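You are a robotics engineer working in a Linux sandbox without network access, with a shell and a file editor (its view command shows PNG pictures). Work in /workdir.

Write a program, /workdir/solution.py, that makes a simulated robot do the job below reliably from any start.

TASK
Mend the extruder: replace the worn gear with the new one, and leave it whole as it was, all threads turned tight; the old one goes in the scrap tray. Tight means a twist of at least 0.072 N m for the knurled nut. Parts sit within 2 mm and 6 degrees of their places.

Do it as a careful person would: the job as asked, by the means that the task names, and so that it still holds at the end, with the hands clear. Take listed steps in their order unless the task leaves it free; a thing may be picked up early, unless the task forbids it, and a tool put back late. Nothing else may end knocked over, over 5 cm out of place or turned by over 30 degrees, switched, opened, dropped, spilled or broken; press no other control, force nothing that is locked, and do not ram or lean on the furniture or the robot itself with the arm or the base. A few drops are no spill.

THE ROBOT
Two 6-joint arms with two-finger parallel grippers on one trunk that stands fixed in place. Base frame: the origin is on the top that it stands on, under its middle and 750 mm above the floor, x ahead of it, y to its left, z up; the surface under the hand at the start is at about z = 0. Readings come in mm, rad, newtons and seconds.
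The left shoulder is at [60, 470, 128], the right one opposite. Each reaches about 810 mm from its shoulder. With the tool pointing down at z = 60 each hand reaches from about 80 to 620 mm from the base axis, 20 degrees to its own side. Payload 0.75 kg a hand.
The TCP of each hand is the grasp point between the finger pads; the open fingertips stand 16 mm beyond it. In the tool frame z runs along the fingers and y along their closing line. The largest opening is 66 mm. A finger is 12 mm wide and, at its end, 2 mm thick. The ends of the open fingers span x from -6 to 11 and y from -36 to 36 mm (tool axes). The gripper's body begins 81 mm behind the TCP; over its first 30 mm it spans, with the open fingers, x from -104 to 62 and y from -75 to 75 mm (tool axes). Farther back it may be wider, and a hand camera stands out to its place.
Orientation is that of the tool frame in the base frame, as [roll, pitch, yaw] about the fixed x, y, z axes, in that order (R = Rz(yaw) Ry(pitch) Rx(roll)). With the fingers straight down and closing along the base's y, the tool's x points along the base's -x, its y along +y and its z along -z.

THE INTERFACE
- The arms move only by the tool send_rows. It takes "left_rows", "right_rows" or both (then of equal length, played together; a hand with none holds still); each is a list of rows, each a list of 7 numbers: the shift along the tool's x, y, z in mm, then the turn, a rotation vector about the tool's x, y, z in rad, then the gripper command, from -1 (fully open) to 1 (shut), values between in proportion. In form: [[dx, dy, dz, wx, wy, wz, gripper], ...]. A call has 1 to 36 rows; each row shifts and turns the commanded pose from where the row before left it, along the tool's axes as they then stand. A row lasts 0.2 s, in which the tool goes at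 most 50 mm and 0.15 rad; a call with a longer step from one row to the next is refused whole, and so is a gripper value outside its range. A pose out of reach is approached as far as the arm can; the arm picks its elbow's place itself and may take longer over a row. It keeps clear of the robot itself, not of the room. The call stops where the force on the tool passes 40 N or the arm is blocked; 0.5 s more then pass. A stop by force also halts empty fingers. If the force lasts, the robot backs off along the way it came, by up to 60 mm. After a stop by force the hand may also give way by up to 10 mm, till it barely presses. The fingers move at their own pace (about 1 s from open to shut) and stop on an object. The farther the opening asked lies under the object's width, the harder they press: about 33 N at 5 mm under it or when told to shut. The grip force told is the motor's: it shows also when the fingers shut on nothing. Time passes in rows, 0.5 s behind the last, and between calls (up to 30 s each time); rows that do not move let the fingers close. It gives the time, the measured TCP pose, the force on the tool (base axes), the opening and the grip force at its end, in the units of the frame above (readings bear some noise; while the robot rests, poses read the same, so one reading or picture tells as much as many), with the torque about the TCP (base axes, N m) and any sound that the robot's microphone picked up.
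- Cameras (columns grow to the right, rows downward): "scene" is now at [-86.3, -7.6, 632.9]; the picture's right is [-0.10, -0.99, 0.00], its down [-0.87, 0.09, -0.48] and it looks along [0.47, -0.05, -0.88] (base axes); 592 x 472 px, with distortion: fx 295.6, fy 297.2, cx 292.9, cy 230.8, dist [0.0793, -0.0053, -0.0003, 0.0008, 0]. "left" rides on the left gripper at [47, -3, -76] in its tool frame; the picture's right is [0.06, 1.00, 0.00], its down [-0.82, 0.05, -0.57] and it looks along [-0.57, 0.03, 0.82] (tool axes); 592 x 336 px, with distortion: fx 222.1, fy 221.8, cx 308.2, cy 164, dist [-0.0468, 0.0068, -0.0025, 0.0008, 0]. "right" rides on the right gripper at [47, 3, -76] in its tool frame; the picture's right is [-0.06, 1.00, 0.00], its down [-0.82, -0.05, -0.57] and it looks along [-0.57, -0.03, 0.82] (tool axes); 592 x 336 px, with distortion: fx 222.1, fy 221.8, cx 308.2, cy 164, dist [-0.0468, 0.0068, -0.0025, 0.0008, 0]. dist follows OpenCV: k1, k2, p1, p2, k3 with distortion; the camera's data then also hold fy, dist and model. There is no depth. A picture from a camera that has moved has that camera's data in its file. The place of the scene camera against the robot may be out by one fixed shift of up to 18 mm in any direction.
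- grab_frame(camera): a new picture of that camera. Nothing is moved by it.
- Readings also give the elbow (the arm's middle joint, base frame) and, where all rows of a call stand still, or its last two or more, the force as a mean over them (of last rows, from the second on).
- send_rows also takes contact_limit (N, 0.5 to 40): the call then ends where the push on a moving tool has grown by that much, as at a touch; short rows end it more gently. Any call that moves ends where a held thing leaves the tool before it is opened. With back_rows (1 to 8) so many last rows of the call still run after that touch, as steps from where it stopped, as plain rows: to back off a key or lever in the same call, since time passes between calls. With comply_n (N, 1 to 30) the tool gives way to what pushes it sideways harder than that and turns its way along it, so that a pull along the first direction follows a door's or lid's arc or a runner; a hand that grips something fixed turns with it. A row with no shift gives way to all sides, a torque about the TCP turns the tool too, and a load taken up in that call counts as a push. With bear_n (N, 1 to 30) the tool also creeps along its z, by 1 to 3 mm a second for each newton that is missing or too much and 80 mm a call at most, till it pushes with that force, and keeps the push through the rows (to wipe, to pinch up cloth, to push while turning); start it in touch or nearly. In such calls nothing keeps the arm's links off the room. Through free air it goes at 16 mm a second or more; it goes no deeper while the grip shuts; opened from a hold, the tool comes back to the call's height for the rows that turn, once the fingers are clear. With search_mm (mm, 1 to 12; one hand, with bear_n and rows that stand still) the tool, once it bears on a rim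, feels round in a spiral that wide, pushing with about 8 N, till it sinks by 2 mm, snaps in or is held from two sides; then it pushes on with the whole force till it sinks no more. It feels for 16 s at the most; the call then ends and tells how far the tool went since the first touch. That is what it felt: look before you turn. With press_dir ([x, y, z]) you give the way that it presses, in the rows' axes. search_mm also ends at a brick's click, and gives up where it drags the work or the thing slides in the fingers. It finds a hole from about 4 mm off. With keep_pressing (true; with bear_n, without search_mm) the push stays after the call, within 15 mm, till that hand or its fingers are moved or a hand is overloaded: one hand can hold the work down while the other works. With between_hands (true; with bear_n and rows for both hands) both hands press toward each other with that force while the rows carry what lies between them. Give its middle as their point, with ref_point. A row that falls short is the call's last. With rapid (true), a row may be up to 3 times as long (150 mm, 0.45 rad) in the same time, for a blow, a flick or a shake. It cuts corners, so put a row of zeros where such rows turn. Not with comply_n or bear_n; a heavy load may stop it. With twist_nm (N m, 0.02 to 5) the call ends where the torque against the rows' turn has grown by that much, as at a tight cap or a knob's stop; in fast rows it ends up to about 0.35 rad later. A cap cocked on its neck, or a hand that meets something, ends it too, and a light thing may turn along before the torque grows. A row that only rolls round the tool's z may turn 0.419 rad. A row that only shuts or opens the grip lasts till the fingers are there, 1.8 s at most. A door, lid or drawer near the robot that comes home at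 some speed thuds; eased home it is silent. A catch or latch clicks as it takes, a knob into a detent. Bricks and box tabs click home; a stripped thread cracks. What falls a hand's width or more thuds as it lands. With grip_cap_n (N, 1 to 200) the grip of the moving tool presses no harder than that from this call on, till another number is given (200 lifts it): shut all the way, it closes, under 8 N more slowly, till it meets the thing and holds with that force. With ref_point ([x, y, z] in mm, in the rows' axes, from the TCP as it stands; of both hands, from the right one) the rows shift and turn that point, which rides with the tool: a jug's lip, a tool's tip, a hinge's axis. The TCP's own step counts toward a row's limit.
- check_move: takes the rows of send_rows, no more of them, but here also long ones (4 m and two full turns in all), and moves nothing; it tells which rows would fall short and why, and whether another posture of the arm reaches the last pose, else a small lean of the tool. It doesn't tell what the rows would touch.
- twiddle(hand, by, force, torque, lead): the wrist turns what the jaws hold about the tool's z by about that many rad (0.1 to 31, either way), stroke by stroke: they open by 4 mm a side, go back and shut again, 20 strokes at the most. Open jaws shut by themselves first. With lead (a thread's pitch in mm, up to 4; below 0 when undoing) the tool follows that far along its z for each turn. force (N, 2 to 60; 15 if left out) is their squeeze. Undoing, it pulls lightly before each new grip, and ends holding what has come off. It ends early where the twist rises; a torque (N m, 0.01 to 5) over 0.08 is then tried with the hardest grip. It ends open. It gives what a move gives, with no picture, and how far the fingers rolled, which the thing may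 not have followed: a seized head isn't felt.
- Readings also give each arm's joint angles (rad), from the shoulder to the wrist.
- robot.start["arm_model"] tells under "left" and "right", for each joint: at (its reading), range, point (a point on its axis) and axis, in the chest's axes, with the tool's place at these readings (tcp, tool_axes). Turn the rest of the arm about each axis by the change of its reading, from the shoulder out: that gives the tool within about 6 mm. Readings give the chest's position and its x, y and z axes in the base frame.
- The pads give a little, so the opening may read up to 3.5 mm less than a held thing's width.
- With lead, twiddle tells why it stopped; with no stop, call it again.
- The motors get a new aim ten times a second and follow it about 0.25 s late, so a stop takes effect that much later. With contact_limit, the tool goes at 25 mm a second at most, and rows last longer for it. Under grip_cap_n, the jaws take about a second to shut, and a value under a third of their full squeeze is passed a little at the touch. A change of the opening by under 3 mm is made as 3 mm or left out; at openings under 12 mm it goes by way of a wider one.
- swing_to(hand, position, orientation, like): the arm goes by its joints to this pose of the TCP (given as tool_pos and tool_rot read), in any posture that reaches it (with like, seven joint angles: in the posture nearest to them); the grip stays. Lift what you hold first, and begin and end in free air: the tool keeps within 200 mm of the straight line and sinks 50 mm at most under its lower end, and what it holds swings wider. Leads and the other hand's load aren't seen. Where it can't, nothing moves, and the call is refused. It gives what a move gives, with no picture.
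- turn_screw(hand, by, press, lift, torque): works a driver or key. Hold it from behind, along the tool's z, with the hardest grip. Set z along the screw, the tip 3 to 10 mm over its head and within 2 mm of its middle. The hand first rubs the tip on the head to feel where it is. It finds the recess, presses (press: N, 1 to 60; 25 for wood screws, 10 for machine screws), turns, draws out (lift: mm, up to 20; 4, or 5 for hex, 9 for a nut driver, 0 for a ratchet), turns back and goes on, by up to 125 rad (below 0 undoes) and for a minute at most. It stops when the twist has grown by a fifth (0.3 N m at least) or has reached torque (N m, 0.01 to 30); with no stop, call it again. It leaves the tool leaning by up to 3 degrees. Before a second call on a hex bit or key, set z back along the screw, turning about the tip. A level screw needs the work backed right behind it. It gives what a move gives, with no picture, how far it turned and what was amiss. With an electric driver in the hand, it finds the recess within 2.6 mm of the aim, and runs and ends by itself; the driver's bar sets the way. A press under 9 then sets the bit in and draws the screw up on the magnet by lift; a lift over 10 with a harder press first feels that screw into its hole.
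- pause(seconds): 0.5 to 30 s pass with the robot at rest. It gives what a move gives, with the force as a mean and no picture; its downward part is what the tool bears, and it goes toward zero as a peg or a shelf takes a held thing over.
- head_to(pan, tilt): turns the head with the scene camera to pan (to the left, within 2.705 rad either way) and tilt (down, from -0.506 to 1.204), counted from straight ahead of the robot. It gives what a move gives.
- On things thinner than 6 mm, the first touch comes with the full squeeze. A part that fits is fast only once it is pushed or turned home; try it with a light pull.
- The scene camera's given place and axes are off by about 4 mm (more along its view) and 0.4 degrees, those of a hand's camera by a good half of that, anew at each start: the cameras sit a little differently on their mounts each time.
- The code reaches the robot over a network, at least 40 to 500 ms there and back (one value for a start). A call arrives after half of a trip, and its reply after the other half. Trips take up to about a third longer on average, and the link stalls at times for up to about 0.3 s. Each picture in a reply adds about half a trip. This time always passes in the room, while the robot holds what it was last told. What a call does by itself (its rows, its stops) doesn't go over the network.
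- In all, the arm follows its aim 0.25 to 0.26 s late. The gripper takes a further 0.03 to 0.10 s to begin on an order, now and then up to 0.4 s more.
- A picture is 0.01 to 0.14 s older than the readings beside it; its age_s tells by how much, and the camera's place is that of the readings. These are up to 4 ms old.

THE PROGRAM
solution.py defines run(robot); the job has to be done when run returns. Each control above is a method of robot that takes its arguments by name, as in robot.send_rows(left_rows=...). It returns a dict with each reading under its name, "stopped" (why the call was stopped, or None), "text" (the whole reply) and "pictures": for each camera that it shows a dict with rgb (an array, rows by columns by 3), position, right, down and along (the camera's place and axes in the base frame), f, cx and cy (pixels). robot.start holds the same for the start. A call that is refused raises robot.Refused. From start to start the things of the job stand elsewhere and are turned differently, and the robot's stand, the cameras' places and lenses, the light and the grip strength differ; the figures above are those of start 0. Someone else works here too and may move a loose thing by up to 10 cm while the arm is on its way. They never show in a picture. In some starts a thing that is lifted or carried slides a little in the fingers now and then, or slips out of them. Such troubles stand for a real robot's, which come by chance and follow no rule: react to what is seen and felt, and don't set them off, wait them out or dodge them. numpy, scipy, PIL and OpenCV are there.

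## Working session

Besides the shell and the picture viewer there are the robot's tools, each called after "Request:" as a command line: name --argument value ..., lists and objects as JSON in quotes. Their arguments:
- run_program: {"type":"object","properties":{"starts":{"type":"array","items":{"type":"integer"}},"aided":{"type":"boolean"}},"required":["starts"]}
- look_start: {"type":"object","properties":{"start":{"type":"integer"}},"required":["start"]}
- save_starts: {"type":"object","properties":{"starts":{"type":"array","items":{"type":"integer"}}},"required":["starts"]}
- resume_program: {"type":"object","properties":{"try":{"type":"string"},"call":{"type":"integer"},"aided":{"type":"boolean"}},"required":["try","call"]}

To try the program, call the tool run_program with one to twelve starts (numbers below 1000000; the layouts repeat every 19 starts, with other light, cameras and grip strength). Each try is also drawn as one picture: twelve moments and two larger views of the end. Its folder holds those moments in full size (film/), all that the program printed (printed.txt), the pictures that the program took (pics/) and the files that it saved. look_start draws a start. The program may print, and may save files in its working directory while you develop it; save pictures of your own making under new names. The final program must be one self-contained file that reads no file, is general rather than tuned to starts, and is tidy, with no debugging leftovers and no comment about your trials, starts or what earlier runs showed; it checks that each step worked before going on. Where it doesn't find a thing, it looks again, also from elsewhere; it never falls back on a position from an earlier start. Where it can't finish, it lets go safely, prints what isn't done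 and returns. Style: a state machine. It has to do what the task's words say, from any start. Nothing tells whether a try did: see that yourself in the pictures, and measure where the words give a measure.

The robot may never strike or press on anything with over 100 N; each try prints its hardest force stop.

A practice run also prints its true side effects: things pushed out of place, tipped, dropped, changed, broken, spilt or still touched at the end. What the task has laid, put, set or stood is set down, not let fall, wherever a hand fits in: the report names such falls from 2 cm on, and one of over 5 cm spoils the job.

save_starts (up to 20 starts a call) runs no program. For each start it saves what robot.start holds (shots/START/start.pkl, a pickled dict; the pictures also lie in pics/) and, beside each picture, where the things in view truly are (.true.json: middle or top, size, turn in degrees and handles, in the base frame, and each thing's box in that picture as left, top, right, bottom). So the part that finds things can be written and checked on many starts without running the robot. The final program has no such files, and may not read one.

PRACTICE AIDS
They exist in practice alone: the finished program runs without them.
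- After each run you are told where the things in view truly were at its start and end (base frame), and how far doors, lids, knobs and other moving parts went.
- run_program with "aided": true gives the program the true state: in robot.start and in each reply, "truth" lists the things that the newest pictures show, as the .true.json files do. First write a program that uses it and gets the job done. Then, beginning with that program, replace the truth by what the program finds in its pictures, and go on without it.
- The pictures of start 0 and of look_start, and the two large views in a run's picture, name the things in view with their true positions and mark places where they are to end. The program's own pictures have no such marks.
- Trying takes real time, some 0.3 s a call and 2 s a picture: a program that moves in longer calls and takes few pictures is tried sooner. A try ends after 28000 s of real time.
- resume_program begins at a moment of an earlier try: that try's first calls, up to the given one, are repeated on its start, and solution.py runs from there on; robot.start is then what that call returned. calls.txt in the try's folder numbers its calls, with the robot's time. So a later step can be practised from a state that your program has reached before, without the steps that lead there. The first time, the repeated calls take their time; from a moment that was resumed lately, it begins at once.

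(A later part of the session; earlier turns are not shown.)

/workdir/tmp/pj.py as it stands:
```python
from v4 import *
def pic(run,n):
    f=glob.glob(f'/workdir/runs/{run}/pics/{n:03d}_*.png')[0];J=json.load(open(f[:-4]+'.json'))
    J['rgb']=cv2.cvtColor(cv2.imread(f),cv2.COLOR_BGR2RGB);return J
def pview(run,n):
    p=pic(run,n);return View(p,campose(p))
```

Request:
run_program --starts '[184,185,186,187,188,189,190,193,195,196,197,198]'

```text
start 184: the program ran to its end; ended at 1221 s after 867 calls; force stops 0; side effects: none; picture: runs/070_start184/film.png
truly, at the start (base frame, mm): extruder middle [73.0, -197.0, 46.0], turned -86.0 degrees; extruder cover middle [73.0, -197.0, 77.0], turned -86.0 degrees; new gear middle [209.0, 26.0, 13.0], turned -98.0 degrees; knurled nut middle [56.0, -183.0, 89.0], turned -86.0 degrees; knurled nut middle [89.0, -212.0, 89.0], turned -86.0 degrees; scrap top [236.0, 191.0, 4.0], turned -101.0 degrees; leaflet middle [376.0, -215.0, 169.0], turned -90.0 degrees; soldering iron middle [325.0, -440.0, 39.0], turned -90.0 degrees; cell charger test button middle [330.0, 440.0, 25.0], slid to -0.0 (shut 0.0, open 3.0); cell charger middle [400.0, 440.0, 17.0], turned -90.0 degrees; soldering iron cord middle [306.0, -378.0, 6.0]; iron rest middle [300.0, -440.0, 24.0], turned -90.0 degrees; bench power supply volts dial middle [399.0, 272.0, 75.0], turned to 0.0 degrees (shut 0.0, open 180.0); reflow hot plate start button middle [252.0, 575.0, 28.0], slid to -0.0 (shut 0.0, open 3.0); bench power supply power switch middle [403.0, 290.0, 28.0], turned to -7.0 degrees (shut -7.0, open 7.0); rough bracket middle [220.0, 520.0, 21.0], turned -90.0 degrees
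truly, at the end (base frame, mm): extruder middle [75.0, -200.0, 46.0], turned -90.0 degrees; extruder cover middle [75.0, -199.0, 77.0], turned -89.0 degrees; knurled nut middle [60.0, -184.0, 89.0], turned -7.0 degrees; knurled nut middle [91.0, -215.0, 89.0], turned -40.0 degrees; worn gear middle [215.0, 190.0, 13.0], turned 141.0 degrees; scrap top [236.0, 191.0, 4.0], turned -101.0 degrees; battery cell middle [220.0, 325.0, 9.0], turned 0.0 degrees; battery cell middle [210.0, 290.0, 9.0], turned 0.0 degrees; soldering iron middle [325.0, -440.0, 39.0], turned -90.0 degrees; pasted board middle [225.0, 400.0, 6.0], turned -86.0 degrees; leaflet middle [376.0, -215.0, 169.0], turned -90.0 degrees; soldering iron cord middle [306.0, -378.0, 6.0]; test fan middle [319.0, 240.0, 42.0], turned to 0.0 degrees (shut 0.0, open 360.0); iron rest middle [300.0, -440.0, 24.0], turned -90.0 degrees; cell charger test button middle [330.0, 440.0, 25.0], slid to -0.0 (shut 0.0, open 3.0); scrap tray middle [236.0, 191.0, 10.0], turned -101.0 degrees
truly, parts that move: cell charger test button slides from 0 (shut) to 3 (open) mm: -0 at the start, -0 to -0 on the way, -0 at the end; bench power supply volts dial turns from 0 (shut) to 180 (open) degrees: 0 at the start, 0 to 0 on the way, 0 at the end; reflow hot plate start button slides from 0 (shut) to 3 (open) mm: -0 at the start, -0 to -0 on the way, -0 at the end; bench power supply power switch turns from -7 (shut) to 7 (open) degrees: -7 at the start, -7 to -7 on the way, -7 at the end; test fan turns from 0 (shut) to 360 (open) degrees: 0 at the start, 0 to 0 on the way, 0 at the end; bench power supply output button slides from 0 (shut) to 3 (open) mm: -0 at the start, -0 to -0 on the way, -0 at the end; insert press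 knob slides from 0 (shut) to 75 (open) mm: -0 at the start, -0 to -0 on the way, -0 at the end

start 185: the program ran to its end; ended at 1602 s after 895 calls; force stops 0; side effects: none; picture: runs/070_start185/film.png
truly, at the start (base frame, mm): extruder middle [160.0, -192.0, 46.0], turned -142.0 degrees; extruder cover middle [160.0, -192.0, 77.0], turned -142.0 degrees; new gear middle [198.0, 60.0, 13.0], turned -90.0 degrees; knurled nut middle [162.0, -171.0, 89.0], turned -142.0 degrees; knurled nut middle [157.0, -214.0, 89.0], turned -142.0 degrees; scrap top [202.0, 206.0, 4.0], turned -103.0 degrees; leaflet middle [376.0, -215.0, 169.0], turned -90.0 degrees; cell charger test button middle [330.0, 440.0, 25.0], slid to -0.0 (shut 0.0, open 3.0); cell charger middle [400.0, 440.0, 17.0], turned -90.0 degrees; soldering iron middle [325.0, -440.0, 39.0], turned -90.0 degrees; soldering iron cord middle [306.0, -378.0, 6.0]; bench power supply volts dial middle [399.0, 272.0, 75.0], turned to 0.0 degrees (shut 0.0, open 180.0); iron rest middle [300.0, -440.0, 24.0], turned -90.0 degrees; reflow hot plate start button middle [252.0, 575.0, 28.0], slid to -0.0 (shut 0.0, open 3.0); bench power supply power switch middle [403.0, 290.0, 28.0], turned to -7.0 degrees (shut -7.0, open 7.0); rough bracket middle [220.0, 520.0, 21.0], turned -90.0 degrees
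truly, at the end (base frame, mm): extruder middle [158.0, -194.0, 46.0], turned -145.0 degrees; extruder cover middle [158.0, -194.0, 77.0], turned -145.0 degrees; knurled nut middle [162.0, -172.0, 89.0], turned 164.0 degrees; knurled nut middle [155.0, -216.0, 89.0], turned 120.0 degrees; worn gear middle [204.0, 206.0, 13.0], turned 160.0 degrees; scrap top [203.0, 206.0, 4.0], turned -103.0 degrees; battery cell middle [220.0, 325.0, 9.0], turned 0.0 degrees; battery cell middle [210.0, 290.0, 9.0], turned 0.0 degrees; pasted board middle [225.0, 400.0, 6.0], turned -86.0 degrees; soldering iron middle [325.0, -440.0, 39.0], turned -90.0 degrees; leaflet middle [376.0, -215.0, 169.0], turned -90.0 degrees; test fan middle [319.0, 240.0, 42.0], turned to 0.0 degrees (shut 0.0, open 360.0); soldering iron cord middle [306.0, -378.0, 6.0]; scrap tray middle [203.0, 206.0, 10.0], turned -103.0 degrees; iron rest middle [300.0, -440.0, 24.0], turned -90.0 degrees; cell charger test button middle [330.0, 440.0, 25.0], slid to -0.0 (shut 0.0, open 3.0)
truly, parts that move: cell charger test button slides from 0 (shut) to 3 (open) mm: -0 at the start, -0 to -0 on the way, -0 at the end; bench power supply volts dial turns from 0 (shut) to 180 (open) degrees: 0 at the start, 0 to 0 on the way, 0 at the end; reflow hot plate start button slides from 0 (shut) to 3 (open) mm: -0 at the start, -0 to -0 on the way, -0 at the end; bench power supply power switch turns from -7 (shut) to 7 (open) degrees: -7 at the start, -7 to -7 on the way, -7 at the end; test fan turns from 0 (shut) to 360 (open) degrees: 0 at the start, 0 to 0 on the way, 0 at the end; bench power supply output button slides from 0 (shut) to 3 (open) mm: -0 at the start, -0 to -0 on the way, -0 at the end; insert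 press knob slides from 0 (shut) to 75 (open) mm: -0 at the start, -0 to -0 on the way, -0 at the end; heat insert press power switch turns from -7 (shut) to 7 (open) degrees: -7 at the start, -7 to -7 on the way, -7 at the end

start 186: the program ran to its end; ended at 1681 s after 1034 calls; force stops 0; side effects: none; picture: runs/070_start186/film.png
truly, at the start (base frame, mm): extruder middle [235.0, -186.0, 46.0], turned -93.0 degrees; extruder cover middle [235.0, -186.0, 77.0], turned -93.0 degrees; new gear middle [223.0, 41.0, 13.0], turned -91.0 degrees; knurled nut middle [221.0, -170.0, 89.0], turned -93.0 degrees; knurled nut middle [250.0, -203.0, 89.0], turned -93.0 degrees; scrap top [195.0, 192.0, 4.0], turned -88.0 degrees; leaflet middle [376.0, -215.0, 169.0], turned -90.0 degrees; cell charger test button middle [330.0, 440.0, 25.0], slid to -0.0 (shut 0.0, open 3.0); cell charger middle [400.0, 440.0, 17.0], turned -90.0 degrees; soldering iron middle [325.0, -440.0, 39.0], turned -90.0 degrees; soldering iron cord middle [306.0, -378.0, 6.0]; bench power supply volts dial middle [399.0, 272.0, 75.0], turned to 0.0 degrees (shut 0.0, open 180.0); reflow hot plate start button middle [252.0, 575.0, 28.0], slid to -0.0 (shut 0.0, open 3.0); iron rest middle [300.0, -440.0, 24.0], turned -90.0 degrees; bench power supply power switch middle [403.0, 290.0, 28.0], turned to -7.0 degrees (shut -7.0, open 7.0); rough bracket middle [220.0, 520.0, 21.0], turned -90.0 degrees
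truly, at the end (base frame, mm): extruder middle [239.0, -193.0, 46.0], turned -95.0 degrees; extruder cover middle [239.0, -193.0, 77.0], turned -94.0 degrees; knurled nut middle [225.0, -176.0, 89.0], turned 2.0 degrees; knurled nut middle [254.0, -210.0, 89.0], turned -74.0 degrees; worn gear middle [194.0, 192.0, 13.0], turned 128.0 degrees; scrap top [195.0, 192.0, 4.0], turned -88.0 degrees; battery cell middle [220.0, 325.0, 9.0], turned 0.0 degrees; battery cell middle [210.0, 290.0, 9.0], turned 0.0 degrees; soldering iron middle [325.0, -440.0, 39.0], turned -90.0 degrees; pasted board middle [225.0, 400.0, 6.0], turned -86.0 degrees; leaflet middle [376.0, -215.0, 169.0], turned -90.0 degrees; soldering iron cord middle [306.0, -378.0, 6.0]; test fan middle [319.0, 240.0, 42.0], turned to 0.0 degrees (shut 0.0, open 360.0); iron rest middle [300.0, -440.0, 24.0], turned -90.0 degrees; scrap tray middle [195.0, 192.0, 10.0], turned -88.0 degrees; bench power supply volts dial middle [399.0, 272.0, 75.0], turned to 0.0 degrees (shut 0.0, open 180.0)
truly, parts that move: cell charger test button slides from 0 (shut) to 3 (open) mm: -0 at the start, -0 to -0 on the way, -0 at the end; bench power supply volts dial turns from 0 (shut) to 180 (open) degrees: 0 at the start, 0 to 0 on the way, 0 at the end; reflow hot plate start button slides from 0 (shut) to 3 (open) mm: -0 at the start, -0 to -0 on the way, -0 at the end; bench power supply power switch turns from -7 (shut) to 7 (open) degrees: -7 at the start, -7 to -7 on the way, -7 at the end; test fan turns from 0 (shut) to 360 (open) degrees: 0 at the start, 0 to 0 on the way, 0 at the end; bench power supply output button slides from 0 (shut) to 3 (open) mm: -0 at the start, -0 to -0 on the way, -0 at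 the end; insert press knob slides from 0 (shut) to 75 (open) mm: -0 at the start, -0 to -0 on the way, -0 at the end

start 187: the program ran to its end; ended at 1532 s after 975 calls; force stops 0; side effects: none; picture: runs/070_start187/film.png
truly, at the start (base frame, mm): extruder middle [190.0, -201.0, 46.0], turned -139.0 degrees; extruder cover middle [190.0, -201.0, 77.0], turned -139.0 degrees; new gear middle [227.0, 46.0, 13.0], turned -86.0 degrees; knurled nut middle [191.0, -179.0, 89.0], turned -139.0 degrees; knurled nut middle [188.0, -223.0, 89.0], turned -139.0 degrees; scrap top [207.0, 175.0, 4.0], turned -79.0 degrees; leaflet middle [376.0, -215.0, 169.0], turned -90.0 degrees; soldering iron middle [325.0, -440.0, 39.0], turned -90.0 degrees; cell charger test button middle [330.0, 440.0, 25.0], slid to -0.0 (shut 0.0, open 3.0); cell charger middle [400.0, 440.0, 17.0], turned -90.0 degrees; bench power supply volts dial middle [399.0, 272.0, 75.0], turned to 0.0 degrees (shut 0.0, open 180.0); soldering iron cord middle [306.0, -378.0, 6.0]; iron rest middle [300.0, -440.0, 24.0], turned -90.0 degrees; bench power supply power switch middle [403.0, 290.0, 28.0], turned to -7.0 degrees (shut -7.0, open 7.0); rough bracket middle [220.0, 520.0, 21.0], turned -90.0 degrees; pasted board middle [225.0, 400.0, 6.0], turned -86.0 degrees
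truly, at the end (base frame, mm): extruder middle [188.0, -202.0, 46.0], turned -139.0 degrees; extruder cover middle [188.0, -202.0, 77.0], turned -139.0 degrees; knurled nut middle [190.0, -180.0, 89.0], turned -161.0 degrees; knurled nut middle [187.0, -224.0, 89.0], turned 144.0 degrees; worn gear middle [206.0, 177.0, 13.0], turned -1.0 degrees; scrap top [207.0, 175.0, 4.0], turned -79.0 degrees; battery cell middle [220.0, 325.0, 9.0], turned 0.0 degrees; battery cell middle [210.0, 290.0, 9.0], turned 0.0 degrees; soldering iron middle [325.0, -440.0, 39.0], turned -90.0 degrees; pasted board middle [225.0, 400.0, 6.0], turned -86.0 degrees; test fan middle [319.0, 240.0, 42.0], turned to 0.0 degrees (shut 0.0, open 360.0); leaflet middle [376.0, -215.0, 169.0], turned -90.0 degrees; soldering iron cord middle [306.0, -378.0, 6.0]; iron rest middle [300.0, -440.0, 24.0], turned -90.0 degrees; bench power supply volts dial middle [399.0, 272.0, 75.0], turned to 0.0 degrees (shut 0.0, open 180.0); scrap tray middle [207.0, 175.0, 10.0], turned -79.0 degrees
truly, parts that move: cell charger test button slides from 0 (shut) to 3 (open) mm: -0 at the start, -0 to -0 on the way, -0 at the end; bench power supply volts dial turns from 0 (shut) to 180 (open) degrees: 0 at the start, 0 to 0 on the way, 0 at the end; bench power supply power switch turns from -7 (shut) to 7 (open) degrees: -7 at the start, -7 to -7 on the way, -7 at the end; test fan turns from 0 (shut) to 360 (open) degrees: 0 at the start, 0 to 0 on the way, 0 at the end; bench power supply output button slides from 0 (shut) to 3 (open) mm: -0 at the start, -0 to -0 on the way, -0 at the end; insert press knob slides from 0 (shut) to 75 (open) mm: -0 at the start, -0 to -0 on the way, -0 at the end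; heat insert press power switch turns from -7 (shut) to 7 (open) degrees: -7 at the start, -7 to -7 on the way, -7 at the end

start 188: the program ran to its end; ended at 1290 s after 887 calls; force stops 0; side effects: none; picture: runs/070_start188/film.png
truly, at the start (base frame, mm): extruder middle [129.0, -244.0, 46.0], turned -142.0 degrees; extruder cover middle [129.0, -244.0, 77.0], turned -142.0 degrees; new gear middle [210.0, -11.0, 13.0], turned -88.0 degrees; knurled nut middle [132.0, -222.0, 89.0], turned -142.0 degrees; knurled nut middle [126.0, -266.0, 89.0], turned -142.0 degrees; scrap top [226.0, 137.0, 4.0], turned -107.0 degrees; cell charger test button middle [330.0, 390.0, 25.0], slid to -0.0 (shut 0.0, open 3.0); cell charger middle [400.0, 390.0, 17.0], turned -90.0 degrees; leaflet middle [376.0, -265.0, 169.0], turned -90.0 degrees; reflow hot plate start button middle [252.0, 525.0, 28.0], slid to -0.0 (shut 0.0, open 3.0); rough bracket middle [220.0, 470.0, 21.0], turned -90.0 degrees; bench power supply volts dial middle [399.0, 222.0, 75.0], turned to 0.0 degrees (shut 0.0, open 180.0); pasted board middle [225.0, 350.0, 6.0], turned -86.0 degrees; bench power supply power switch middle [403.0, 240.0, 28.0], turned to -7.0 degrees (shut -7.0, open 7.0); soldering iron middle [325.0, -490.0, 39.0], turned -90.0 degrees; battery cell middle [220.0, 275.0, 9.0], turned 0.0 degrees
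truly, at the end (base frame, mm): extruder middle [125.0, -247.0, 46.0], turned -140.0 degrees; extruder cover middle [125.0, -247.0, 77.0], turned -140.0 degrees; knurled nut middle [127.0, -225.0, 89.0], turned -44.0 degrees; knurled nut middle [123.0, -269.0, 89.0], turned -91.0 degrees; worn gear middle [226.0, 136.0, 13.0], turned 123.0 degrees; scrap top [226.0, 136.0, 4.0], turned -107.0 degrees; leaflet middle [376.0, -265.0, 169.0], turned -90.0 degrees; battery cell middle [220.0, 275.0, 9.0], turned 0.0 degrees; pasted board middle [225.0, 350.0, 6.0], turned -86.0 degrees; battery cell middle [210.0, 240.0, 9.0], turned 0.0 degrees; cell charger test button middle [330.0, 390.0, 25.0], slid to -0.0 (shut 0.0, open 3.0); soldering iron middle [325.0, -490.0, 39.0], turned -90.0 degrees; soldering iron cord middle [306.0, -428.0, 6.0]; rough bracket middle [220.0, 470.0, 21.0], turned -90.0 degrees; test fan middle [319.0, 190.0, 42.0], turned to 0.0 degrees (shut 0.0, open 360.0); iron rest middle [300.0, -490.0, 24.0], turned -90.0 degrees
truly, parts that move: cell charger test button slides from 0 (shut) to 3 (open) mm: -0 at the start, -0 to -0 on the way, -0 at the end; reflow hot plate start button slides from 0 (shut) to 3 (open) mm: -0 at the start, -0 to -0 on the way, -0 at the end; bench power supply volts dial turns from 0 (shut) to 180 (open) degrees: 0 at the start, 0 to 0 on the way, 0 at the end; bench power supply power switch turns from -7 (shut) to 7 (open) degrees: -7 at the start, -7 to -7 on the way, -7 at the end; test fan turns from 0 (shut) to 360 (open) degrees: 0 at the start, 0 to 0 on the way, 0 at the end; bench power supply output button slides from 0 (shut) to 3 (open) mm: -0 at the start, -0 to -0 on the way, -0 at the end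; insert press knob slides from 0 (shut) to 75 (open) mm: -0 at the start, -0 to -0 on the way, -0 at the end; heat insert press power switch turns from -7 (shut) to 7 (open) degrees: -7 at the start, -7 to -7 on the way, -7 at the end

start 189: the program ran to its end; ended at 1548 s after 913 calls; force stops 0; side effects: none; picture: runs/070_start189/film.png
truly, at the start (base frame, mm): extruder middle [130.0, -176.0, 46.0], turned -102.0 degrees; extruder cover middle [130.0, -176.0, 77.0], turned -102.0 degrees; new gear middle [203.0, 55.0, 13.0], turned -94.0 degrees; knurled nut middle [118.0, -158.0, 89.0], turned -102.0 degrees; knurled nut middle [143.0, -195.0, 89.0], turned -102.0 degrees; scrap top [198.0, 183.0, 4.0], turned -72.0 degrees; cell charger test button middle [330.0, 440.0, 25.0], slid to -0.0 (shut 0.0, open 3.0); cell charger middle [400.0, 440.0, 17.0], turned -90.0 degrees; bench power supply volts dial middle [399.0, 272.0, 75.0], turned to 0.0 degrees (shut 0.0, open 180.0); leaflet middle [376.0, -215.0, 169.0], turned -90.0 degrees; reflow hot plate start button middle [252.0, 575.0, 28.0], slid to -0.0 (shut 0.0, open 3.0); bench power supply power switch middle [403.0, 290.0, 28.0], turned to -7.0 degrees (shut -7.0, open 7.0); rough bracket middle [220.0, 520.0, 21.0], turned -90.0 degrees; pasted board middle [225.0, 400.0, 6.0], turned -86.0 degrees; test fan middle [319.0, 240.0, 42.0], turned to 0.0 degrees (shut 0.0, open 360.0); bench power supply output button middle [405.0, 198.0, 85.0], slid to -0.0 (shut 0.0, open 3.0)
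truly, at the end (base frame, mm): extruder middle [127.0, -186.0, 46.0], turned -101.0 degrees; extruder cover middle [127.0, -185.0, 77.0], turned -100.0 degrees; knurled nut middle [115.0, -167.0, 89.0], turned -106.0 degrees; knurled nut middle [140.0, -204.0, 89.0], turned -125.0 degrees; worn gear middle [200.0, 184.0, 13.0], turned 5.0 degrees; scrap top [198.0, 183.0, 4.0], turned -72.0 degrees; battery cell middle [220.0, 325.0, 9.0], turned 0.0 degrees; battery cell middle [210.0, 290.0, 9.0], turned 0.0 degrees; soldering iron middle [325.0, -440.0, 39.0], turned -90.0 degrees; pasted board middle [225.0, 400.0, 6.0], turned -86.0 degrees; leaflet middle [376.0, -215.0, 169.0], turned -90.0 degrees; soldering iron cord middle [306.0, -378.0, 6.0]; test fan middle [319.0, 240.0, 42.0], turned to 0.0 degrees (shut 0.0, open 360.0); iron rest middle [300.0, -440.0, 24.0], turned -90.0 degrees; scrap tray middle [198.0, 183.0, 10.0], turned -72.0 degrees; bench power supply volts dial middle [399.0, 272.0, 75.0], turned to 0.0 degrees (shut 0.0, open 180.0)
truly, parts that move: cell charger test button slides from 0 (shut) to 3 (open) mm: -0 at the start, -0 to -0 on the way, -0 at the end; bench power supply volts dial turns from 0 (shut) to 180 (open) degrees: 0 at the start, 0 to 0 on the way, 0 at the end; reflow hot plate start button slides from 0 (shut) to 3 (open) mm: -0 at the start, -0 to -0 on the way, -0 at the end; bench power supply power switch turns from -7 (shut) to 7 (open) degrees: -7 at the start, -7 to -7 on the way, -7 at the end; test fan turns from 0 (shut) to 360 (open) degrees: 0 at the start, 0 to 0 on the way, 0 at the end; bench power supply output button slides from 0 (shut) to 3 (open) mm: -0 at the start, -0 to -0 on the way, -0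 at the end; insert press knob slides from 0 (shut) to 75 (open) mm: -0 at the start, -0 to -0 on the way, -0 at the end; heat insert press power switch turns from -7 (shut) to 7 (open) degrees: -7 at the start, -7 to -7 on the way, -7 at the end

start 190: the program ran to its end; ended at 1349 s after 921 calls; force stops 0; side effects: none; picture: runs/070_start190/film.png
truly, at the start (base frame, mm): extruder middle [163.0, -225.0, 46.0], turned -91.0 degrees; extruder cover middle [163.0, -225.0, 77.0], turned -91.0 degrees; new gear middle [226.0, 12.0, 13.0], turned -88.0 degrees; knurled nut middle [147.0, -209.0, 89.0], turned -91.0 degrees; knurled nut middle [178.0, -240.0, 89.0], turned -91.0 degrees; scrap top [205.0, 134.0, 4.0], turned -99.0 degrees; cell charger test button middle [330.0, 390.0, 25.0], slid to -0.0 (shut 0.0, open 3.0); cell charger middle [400.0, 390.0, 17.0], turned -90.0 degrees; reflow hot plate start button middle [252.0, 525.0, 28.0], slid to -0.0 (shut 0.0, open 3.0); rough bracket middle [220.0, 470.0, 21.0], turned -90.0 degrees; leaflet middle [376.0, -265.0, 169.0], turned -90.0 degrees; bench power supply volts dial middle [399.0, 222.0, 75.0], turned to 0.0 degrees (shut 0.0, open 180.0); pasted board middle [225.0, 350.0, 6.0], turned -86.0 degrees; bench power supply power switch middle [403.0, 240.0, 28.0], turned to -7.0 degrees (shut -7.0, open 7.0); soldering iron middle [325.0, -490.0, 39.0], turned -90.0 degrees; battery cell middle [220.0, 275.0, 9.0], turned 0.0 degrees
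truly, at the end (base frame, mm): extruder middle [163.0, -224.0, 46.0], turned -90.0 degrees; extruder cover middle [163.0, -224.0, 77.0], turned -90.0 degrees; knurled nut middle [147.0, -209.0, 89.0], turned -134.0 degrees; knurled nut middle [178.0, -240.0, 89.0], turned 168.0 degrees; worn gear middle [205.0, 133.0, 13.0], turned 129.0 degrees; scrap top [205.0, 134.0, 4.0], turned -99.0 degrees; leaflet middle [376.0, -265.0, 169.0], turned -90.0 degrees; pasted board middle [225.0, 350.0, 6.0], turned -86.0 degrees; battery cell middle [220.0, 275.0, 9.0], turned 0.0 degrees; battery cell middle [210.0, 240.0, 9.0], turned 0.0 degrees; cell charger test button middle [330.0, 390.0, 25.0], slid to -0.0 (shut 0.0, open 3.0); rough bracket middle [220.0, 470.0, 21.0], turned -90.0 degrees; soldering iron cord middle [306.0, -428.0, 6.0]; soldering iron middle [325.0, -490.0, 39.0], turned -90.0 degrees; test fan middle [319.0, 190.0, 42.0], turned to 0.0 degrees (shut 0.0, open 360.0); iron rest middle [300.0, -490.0, 24.0], turned -90.0 degrees
truly, parts that move: cell charger test button slides from 0 (shut) to 3 (open) mm: -0 at the start, -0 to -0 on the way, -0 at the end; reflow hot plate start button slides from 0 (shut) to 3 (open) mm: -0 at the start, -0 to -0 on the way, -0 at the end; bench power supply volts dial turns from 0 (shut) to 180 (open) degrees: 0 at the start, 0 to 0 on the way, 0 at the end; bench power supply power switch turns from -7 (shut) to 7 (open) degrees: -7 at the start, -7 to -7 on the way, -7 at the end; test fan turns from 0 (shut) to 360 (open) degrees: 0 at the start, 0 to 0 on the way, 0 at the end; bench power supply output button slides from 0 (shut) to 3 (open) mm: -0 at the start, -0 to -0 on the way, -0 at the end; insert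 press knob slides from 0 (shut) to 75 (open) mm: -0 at the start, -0 to -0 on the way, -0 at the end; heat insert press power switch turns from -7 (shut) to 7 (open) degrees: -7 at the start, -7 to -7 on the way, -7 at the end

start 193: the program ran to its end; ended at 1753 s after 1138 calls; force stops 0; side effects: none; picture: runs/070_start193/film.png
truly, at the start (base frame, mm): extruder middle [251.0, -205.0, 46.0], turned -88.0 degrees; extruder cover middle [251.0, -205.0, 77.0], turned -88.0 degrees; new gear middle [210.0, 122.0, 13.0], turned -82.0 degrees; knurled nut middle [235.0, -190.0, 89.0], turned -88.0 degrees; knurled nut middle [267.0, -220.0, 89.0], turned -88.0 degrees; scrap top [206.0, 264.0, 4.0], turned -73.0 degrees; bench power supply volts dial middle [399.0, 372.0, 75.0], turned to 0.0 degrees (shut 0.0, open 180.0); soldering iron middle [325.0, -340.0, 39.0], turned -90.0 degrees; bench power supply output button middle [405.0, 298.0, 85.0], slid to -0.0 (shut 0.0, open 3.0); bench power supply power switch middle [403.0, 390.0, 28.0], turned to -7.0 degrees (shut -7.0, open 7.0); soldering station power switch middle [457.0, -322.0, 68.0], turned to -7.0 degrees (shut -7.0, open 7.0); cell charger test button middle [330.0, 540.0, 25.0], slid to -0.0 (shut 0.0, open 3.0); cell charger middle [400.0, 540.0, 17.0], turned -90.0 degrees; leaflet middle [376.0, -115.0, 169.0], turned -90.0 degrees; iron rest middle [300.0, -340.0, 24.0], turned -90.0 degrees; test fan middle [319.0, 340.0, 42.0], turned to 0.0 degrees (shut 0.0, open 360.0)
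truly, at the end (base frame, mm): extruder middle [253.0, -208.0, 46.0], turned -84.0 degrees; extruder cover middle [253.0, -208.0, 77.0], turned -84.0 degrees; knurled nut middle [236.0, -194.0, 89.0], turned 166.0 degrees; knurled nut middle [270.0, -222.0, 89.0], turned 120.0 degrees; worn gear middle [207.0, 265.0, 13.0], turned 139.0 degrees; scrap top [206.0, 264.0, 4.0], turned -73.0 degrees; soldering iron middle [325.0, -340.0, 39.0], turned -90.0 degrees; battery cell middle [210.0, 390.0, 9.0], turned 0.0 degrees; test fan middle [319.0, 340.0, 42.0], turned to 0.0 degrees (shut 0.0, open 360.0); scrap tray middle [206.0, 264.0, 10.0], turned -73.0 degrees; battery cell middle [220.0, 425.0, 9.0], turned 0.0 degrees; iron rest middle [300.0, -340.0, 24.0], turned -90.0 degrees; soldering iron cord middle [306.0, -278.0, 6.0]; bench power supply volts dial middle [399.0, 372.0, 75.0], turned to 0.0 degrees (shut 0.0, open 180.0); bench power supply output button middle [405.0, 298.0, 85.0], slid to -0.0 (shut 0.0, open 3.0); pasted board middle [225.0, 500.0, 6.0], turned -86.0 degrees
truly, parts that move: bench power supply volts dial turns from 0 (shut) to 180 (open) degrees: 0 at the start, 0 to 0 on the way, 0 at the end; bench power supply output button slides from 0 (shut) to 3 (open) mm: -0 at the start, -0 to -0 on the way, -0 at the end; bench power supply power switch turns from -7 (shut) to 7 (open) degrees: -7 at the start, -7 to -7 on the way, -7 at the end; soldering station power switch turns from -7 (shut) to 7 (open) degrees: -7 at the start, -7 to -7 on the way, -7 at the end; cell charger test button slides from 0 (shut) to 3 (open) mm: -0 at the start, -0 to -0 on the way, -0 at the end; test fan turns from 0 (shut) to 360 (open) degrees: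 0 at the start, 0 to 0 on the way, 0 at the end; insert press knob slides from 0 (shut) to 75 (open) mm: -0 at the start, -0 to -0 on the way, -0 at the end; heat insert press power switch turns from -7 (shut) to 7 (open) degrees: -7 at the start, -7 to -7 on the way, -7 at the end

start 195: the program ran to its end; ended at 1411 s after 903 calls; force stops 0; side effects: none; picture: runs/070_start195/film.png
truly, at the start (base frame, mm): extruder middle [210.0, -201.0, 46.0], turned -134.0 degrees; extruder cover middle [210.0, -201.0, 77.0], turned -134.0 degrees; new gear middle [227.0, 23.0, 13.0], turned -97.0 degrees; knurled nut middle [210.0, -179.0, 89.0], turned -134.0 degrees; knurled nut middle [211.0, -223.0, 89.0], turned -134.0 degrees; scrap top [232.0, 138.0, 4.0], turned -90.0 degrees; leaflet middle [376.0, -215.0, 169.0], turned -90.0 degrees; soldering iron middle [325.0, -440.0, 39.0], turned -90.0 degrees; cell charger test button middle [330.0, 440.0, 25.0], slid to -0.0 (shut 0.0, open 3.0); cell charger middle [400.0, 440.0, 17.0], turned -90.0 degrees; bench power supply volts dial middle [399.0, 272.0, 75.0], turned to 0.0 degrees (shut 0.0, open 180.0); soldering iron cord middle [306.0, -378.0, 6.0]; iron rest middle [300.0, -440.0, 24.0], turned -90.0 degrees; reflow hot plate start button middle [252.0, 575.0, 28.0], slid to -0.0 (shut 0.0, open 3.0); bench power supply power switch middle [403.0, 290.0, 28.0], turned to -7.0 degrees (shut -7.0, open 7.0); rough bracket middle [220.0, 520.0, 21.0], turned -90.0 degrees
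truly, at the end (base frame, mm): extruder middle [210.0, -204.0, 46.0], turned -136.0 degrees; extruder cover middle [210.0, -204.0, 77.0], turned -135.0 degrees; knurled nut middle [211.0, -182.0, 89.0], turned -88.0 degrees; knurled nut middle [210.0, -226.0, 89.0], turned -78.0 degrees; worn gear middle [226.0, 138.0, 13.0], turned 123.0 degrees; scrap top [232.0, 138.0, 4.0], turned -90.0 degrees; battery cell middle [220.0, 325.0, 9.0], turned 0.0 degrees; battery cell middle [210.0, 290.0, 9.0], turned 0.0 degrees; soldering iron middle [325.0, -440.0, 39.0], turned -90.0 degrees; pasted board middle [225.0, 400.0, 6.0], turned -86.0 degrees; leaflet middle [376.0, -215.0, 169.0], turned -90.0 degrees; soldering iron cord middle [306.0, -378.0, 6.0]; test fan middle [319.0, 240.0, 42.0], turned to 0.0 degrees (shut 0.0, open 360.0); iron rest middle [300.0, -440.0, 24.0], turned -90.0 degrees; cell charger test button middle [330.0, 440.0, 25.0], slid to -0.0 (shut 0.0, open 3.0); bench power supply volts dial middle [399.0, 272.0, 75.0], turned to 0.0 degrees (shut 0.0, open 180.0)
truly, parts that move: cell charger test button slides from 0 (shut) to 3 (open) mm: -0 at the start, -0 to -0 on the way, -0 at the end; bench power supply volts dial turns from 0 (shut) to 180 (open) degrees: 0 at the start, 0 to 0 on the way, 0 at the end; reflow hot plate start button slides from 0 (shut) to 3 (open) mm: -0 at the start, -0 to -0 on the way, -0 at the end; bench power supply power switch turns from -7 (shut) to 7 (open) degrees: -7 at the start, -7 to -7 on the way, -7 at the end; test fan turns from 0 (shut) to 360 (open) degrees: 0 at the start, 0 to 0 on the way, 0 at the end; bench power supply output button slides from 0 (shut) to 3 (open) mm: -0 at the start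, -0 to -0 on the way, -0 at the end; insert press knob slides from 0 (shut) to 75 (open) mm: -0 at the start, -0 to -0 on the way, -0 at the end; heat insert press power switch turns from -7 (shut) to 7 (open) degrees: -7 at the start, -7 to -7 on the way, -7 at the end

start 196: the program ran to its end; ended at 1315 s after 949 calls; force stops 0; side effects: none; picture: runs/070_start196/film.png
truly, at the start (base frame, mm): extruder middle [95.0, -159.0, 46.0], turned -140.0 degrees; extruder cover middle [95.0, -159.0, 77.0], turned -140.0 degrees; new gear middle [234.0, 55.0, 13.0], turned -95.0 degrees; knurled nut middle [97.0, -137.0, 89.0], turned -140.0 degrees; knurled nut middle [93.0, -181.0, 89.0], turned -140.0 degrees; scrap top [181.0, 197.0, 4.0], turned -109.0 degrees; cell charger test button middle [330.0, 440.0, 25.0], slid to -0.0 (shut 0.0, open 3.0); cell charger middle [400.0, 440.0, 17.0], turned -90.0 degrees; bench power supply volts dial middle [399.0, 272.0, 75.0], turned to 0.0 degrees (shut 0.0, open 180.0); leaflet middle [376.0, -215.0, 169.0], turned -90.0 degrees; reflow hot plate start button middle [252.0, 575.0, 28.0], slid to -0.0 (shut 0.0, open 3.0); bench power supply power switch middle [403.0, 290.0, 28.0], turned to -7.0 degrees (shut -7.0, open 7.0); rough bracket middle [220.0, 520.0, 21.0], turned -90.0 degrees; pasted board middle [225.0, 400.0, 6.0], turned -86.0 degrees; soldering iron middle [325.0, -440.0, 39.0], turned -90.0 degrees; test fan middle [319.0, 240.0, 42.0], turned to 0.0 degrees (shut 0.0, open 360.0)
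truly, at the end (base frame, mm): extruder middle [99.0, -160.0, 46.0], turned -143.0 degrees; extruder cover middle [99.0, -160.0, 77.0], turned -142.0 degrees; new gear middle [99.0, -160.0, 63.0], turned -143.0 degrees; knurled nut middle [102.0, -139.0, 89.0], turned 54.0 degrees; knurled nut middle [96.0, -182.0, 89.0], turned 143.0 degrees; worn gear middle [181.0, 195.0, 13.0], turned 47.0 degrees; scrap top [181.0, 197.0, 4.0], turned -109.0 degrees; battery cell middle [220.0, 325.0, 9.0], turned 0.0 degrees; battery cell middle [210.0, 290.0, 9.0], turned 0.0 degrees; pasted board middle [225.0, 400.0, 6.0], turned -86.0 degrees; soldering iron middle [325.0, -440.0, 39.0], turned -90.0 degrees; leaflet middle [376.0, -215.0, 169.0], turned -90.0 degrees; soldering iron cord middle [306.0, -378.0, 6.0]; test fan middle [319.0, 240.0, 42.0], turned to 0.0 degrees (shut 0.0, open 360.0); iron rest middle [300.0, -440.0, 24.0], turned -90.0 degrees; scrap tray middle [181.0, 197.0, 10.0], turned -109.0 degrees
truly, parts that move: cell charger test button slides from 0 (shut) to 3 (open) mm: -0 at the start, -0 to -0 on the way, -0 at the end; bench power supply volts dial turns from 0 (shut) to 180 (open) degrees: 0 at the start, 0 to 0 on the way, 0 at the end; reflow hot plate start button slides from 0 (shut) to 3 (open) mm: -0 at the start, -0 to -0 on the way, -0 at the end; bench power supply power switch turns from -7 (shut) to 7 (open) degrees: -7 at the start, -7 to -7 on the way, -7 at the end; test fan turns from 0 (shut) to 360 (open) degrees: 0 at the start, 0 to 0 on the way, 0 at the end; bench power supply output button slides from 0 (shut) to 3 (open) mm: -0 at the start, -0 to -0 on the way, -0 at the end; insert press knob slides from 0 (shut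) to 75 (open) mm: -0 at the start, -0 to -0 on the way, -0 at the end

start 197: the program ran to its end; ended at 1335 s after 923 calls; force stops 0; side effects: none; picture: runs/070_start197/film.png
truly, at the start (base frame, mm): extruder middle [146.0, -182.0, 46.0], turned -36.0 degrees; extruder cover middle [146.0, -182.0, 77.0], turned -36.0 degrees; new gear middle [210.0, 41.0, 13.0], turned -102.0 degrees; knurled nut middle [124.0, -185.0, 89.0], turned -36.0 degrees; knurled nut middle [168.0, -178.0, 89.0], turned -36.0 degrees; scrap top [223.0, 176.0, 4.0], turned -85.0 degrees; soldering iron middle [325.0, -440.0, 39.0], turned -90.0 degrees; cell charger test button middle [330.0, 440.0, 25.0], slid to -0.0 (shut 0.0, open 3.0); leaflet middle [376.0, -215.0, 169.0], turned -90.0 degrees; cell charger middle [400.0, 440.0, 17.0], turned -90.0 degrees; iron rest middle [300.0, -440.0, 24.0], turned -90.0 degrees; soldering iron cord middle [306.0, -378.0, 6.0]; bench power supply volts dial middle [399.0, 272.0, 75.0], turned to 0.0 degrees (shut 0.0, open 180.0); reflow hot plate start button middle [252.0, 575.0, 28.0], slid to -0.0 (shut 0.0, open 3.0); bench power supply power switch middle [403.0, 290.0, 28.0], turned to -7.0 degrees (shut -7.0, open 7.0); rough bracket middle [220.0, 520.0, 21.0], turned -90.0 degrees
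truly, at the end (base frame, mm): extruder middle [147.0, -177.0, 46.0], turned -21.0 degrees; extruder cover middle [147.0, -177.0, 77.0], turned -21.0 degrees; knurled nut middle [127.0, -186.0, 89.0], turned -61.0 degrees; knurled nut middle [167.0, -169.0, 89.0], turned -131.0 degrees; worn gear middle [223.0, 177.0, 13.0], turned -79.0 degrees; scrap top [223.0, 176.0, 4.0], turned -85.0 degrees; battery cell middle [220.0, 325.0, 9.0], turned 0.0 degrees; battery cell middle [210.0, 290.0, 9.0], turned 0.0 degrees; pasted board middle [225.0, 400.0, 6.0], turned -86.0 degrees; soldering iron middle [325.0, -440.0, 39.0], turned -90.0 degrees; test fan middle [319.0, 240.0, 42.0], turned to 0.0 degrees (shut 0.0, open 360.0); soldering iron cord middle [306.0, -378.0, 6.0]; leaflet middle [376.0, -215.0, 169.0], turned -90.0 degrees; iron rest middle [300.0, -440.0, 24.0], turned -90.0 degrees; bench power supply volts dial middle [399.0, 272.0, 75.0], turned to 0.0 degrees (shut 0.0, open 180.0); scrap tray middle [223.0, 176.0, 10.0], turned -85.0 degrees
truly, parts that move: cell charger test button slides from 0 (shut) to 3 (open) mm: -0 at the start, -0 to -0 on the way, -0 at the end; bench power supply volts dial turns from 0 (shut) to 180 (open) degrees: 0 at the start, 0 to 0 on the way, 0 at the end; reflow hot plate start button slides from 0 (shut) to 3 (open) mm: -0 at the start, -0 to -0 on the way, -0 at the end; bench power supply power switch turns from -7 (shut) to 7 (open) degrees: -7 at the start, -7 to -7 on the way, -7 at the end; test fan turns from 0 (shut) to 360 (open) degrees: 0 at the start, 0 to 0 on the way, 0 at the end; bench power supply output button slides from 0 (shut) to 3 (open) mm: -0 at the start, -0 to -0 on the way, -0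 at the end; insert press knob slides from 0 (shut) to 75 (open) mm: -0 at the start, -0 to -0 on the way, -0 at the end

start 198: the program ran to its end; ended at 1521 s after 992 calls; force stops 0; side effects: none; picture: runs/070_start198/film.png
truly, at the start (base frame, mm): extruder middle [197.0, -157.0, 46.0], turned -124.0 degrees; extruder cover middle [197.0, -157.0, 77.0], turned -124.0 degrees; new gear middle [228.0, 132.0, 13.0], turned -85.0 degrees; knurled nut middle [193.0, -135.0, 89.0], turned -124.0 degrees; knurled nut middle [201.0, -178.0, 89.0], turned -124.0 degrees; scrap top [199.0, 257.0, 4.0], turned -59.0 degrees; insert press knob middle [416.0, 130.0, 230.0], slid to -0.0 (shut 0.0, open 75.0); leaflet middle [376.0, -115.0, 169.0], turned -90.0 degrees; spares tray middle [233.0, 77.0, 5.0], turned -85.0 degrees; soldering iron middle [325.0, -340.0, 39.0], turned -90.0 degrees; bench power supply output button middle [405.0, 298.0, 85.0], slid to -0.0 (shut 0.0, open 3.0); soldering iron cord middle [306.0, -278.0, 6.0]; scrap tray middle [199.0, 257.0, 10.0], turned -59.0 degrees; iron rest middle [300.0, -340.0, 24.0], turned -90.0 degrees; test fan middle [319.0, 340.0, 42.0], turned to 0.0 degrees (shut 0.0, open 360.0); bench power supply volts dial middle [399.0, 372.0, 75.0], turned to 0.0 degrees (shut 0.0, open 180.0)
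truly, at the end (base frame, mm): extruder middle [197.0, -159.0, 46.0], turned -123.0 degrees; extruder cover middle [197.0, -159.0, 77.0], turned -123.0 degrees; knurled nut middle [192.0, -138.0, 89.0], turned 174.0 degrees; knurled nut middle [201.0, -181.0, 89.0], turned 94.0 degrees; worn gear middle [200.0, 257.0, 13.0], turned -87.0 degrees; scrap top [199.0, 257.0, 4.0], turned -59.0 degrees; soldering iron middle [325.0, -340.0, 39.0], turned -90.0 degrees; battery cell middle [210.0, 390.0, 9.0], turned 0.0 degrees; test fan middle [319.0, 340.0, 42.0], turned to 0.0 degrees (shut 0.0, open 360.0); battery cell middle [220.0, 425.0, 9.0], turned 0.0 degrees; scrap tray middle [199.0, 257.0, 10.0], turned -59.0 degrees; iron rest middle [300.0, -340.0, 24.0], turned -90.0 degrees; soldering iron cord middle [306.0, -278.0, 6.0]; bench power supply volts dial middle [399.0, 372.0, 75.0], turned to 0.0 degrees (shut 0.0, open 180.0); bench power supply output button middle [405.0, 298.0, 85.0], slid to -0.0 (shut 0.0, open 3.0); pasted board middle [225.0, 500.0, 6.0], turned -86.0 degrees
truly, parts that move: insert press knob slides from 0 (shut) to 75 (open) mm: -0 at the start, -0 to -0 on the way, -0 at the end; bench power supply output button slides from 0 (shut) to 3 (open) mm: -0 at the start, -0 to -0 on the way, -0 at the end; test fan turns from 0 (shut) to 360 (open) degrees: 0 at the start, 0 to 0 on the way, 0 at the end; bench power supply volts dial turns from 0 (shut) to 180 (open) degrees: 0 at the start, 0 to 0 on the way, 0 at the end; bench power supply power switch turns from -7 (shut) to 7 (open) degrees: -7 at the start, -7 to -7 on the way, -7 at the end; heat insert press power switch turns from -7 (shut) to 7 (open) degrees: -7 at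 the start, -7 to -7 on the way, -7 at the end
Trouble in take_off_gear: the worn gear has slipped out
```

```bash
cd /workdir; cmp solution.py runs/070_start198/solution.py && echo "solution.py is the file that was tried"; grep -H . runs/070_*/printed.txt; cd tmp; python3 proof.py 070; cp a.png proof070.png
```

```text
solution.py is the file that was tried
runs/070_start198/printed.txt:Trouble in take_off_gear: the worn gear has slipped out
```

View /workdir/tmp/proof070.png

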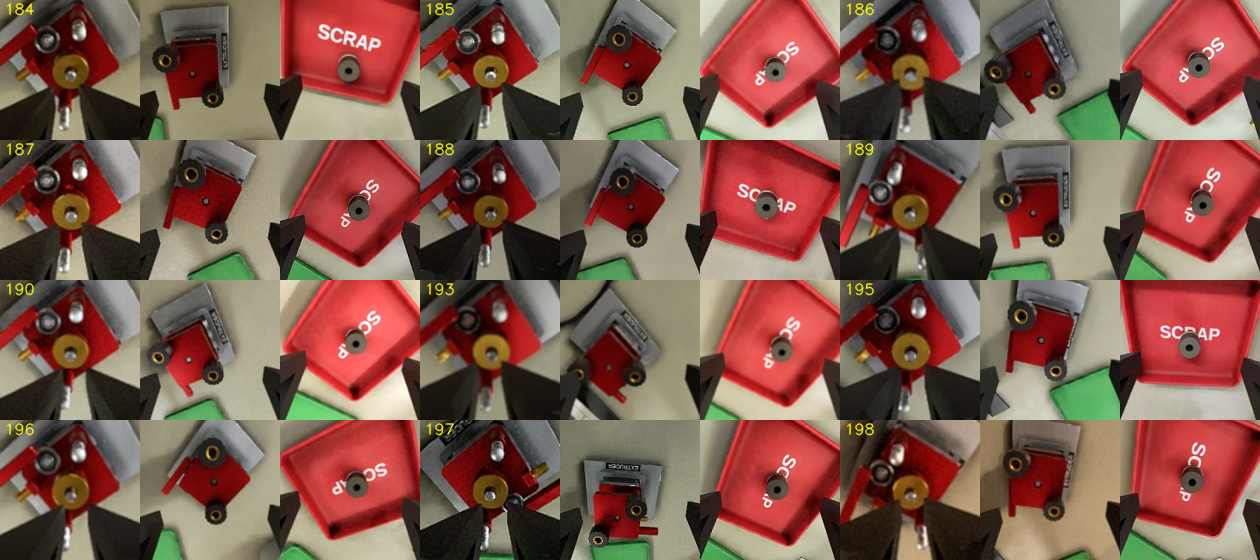

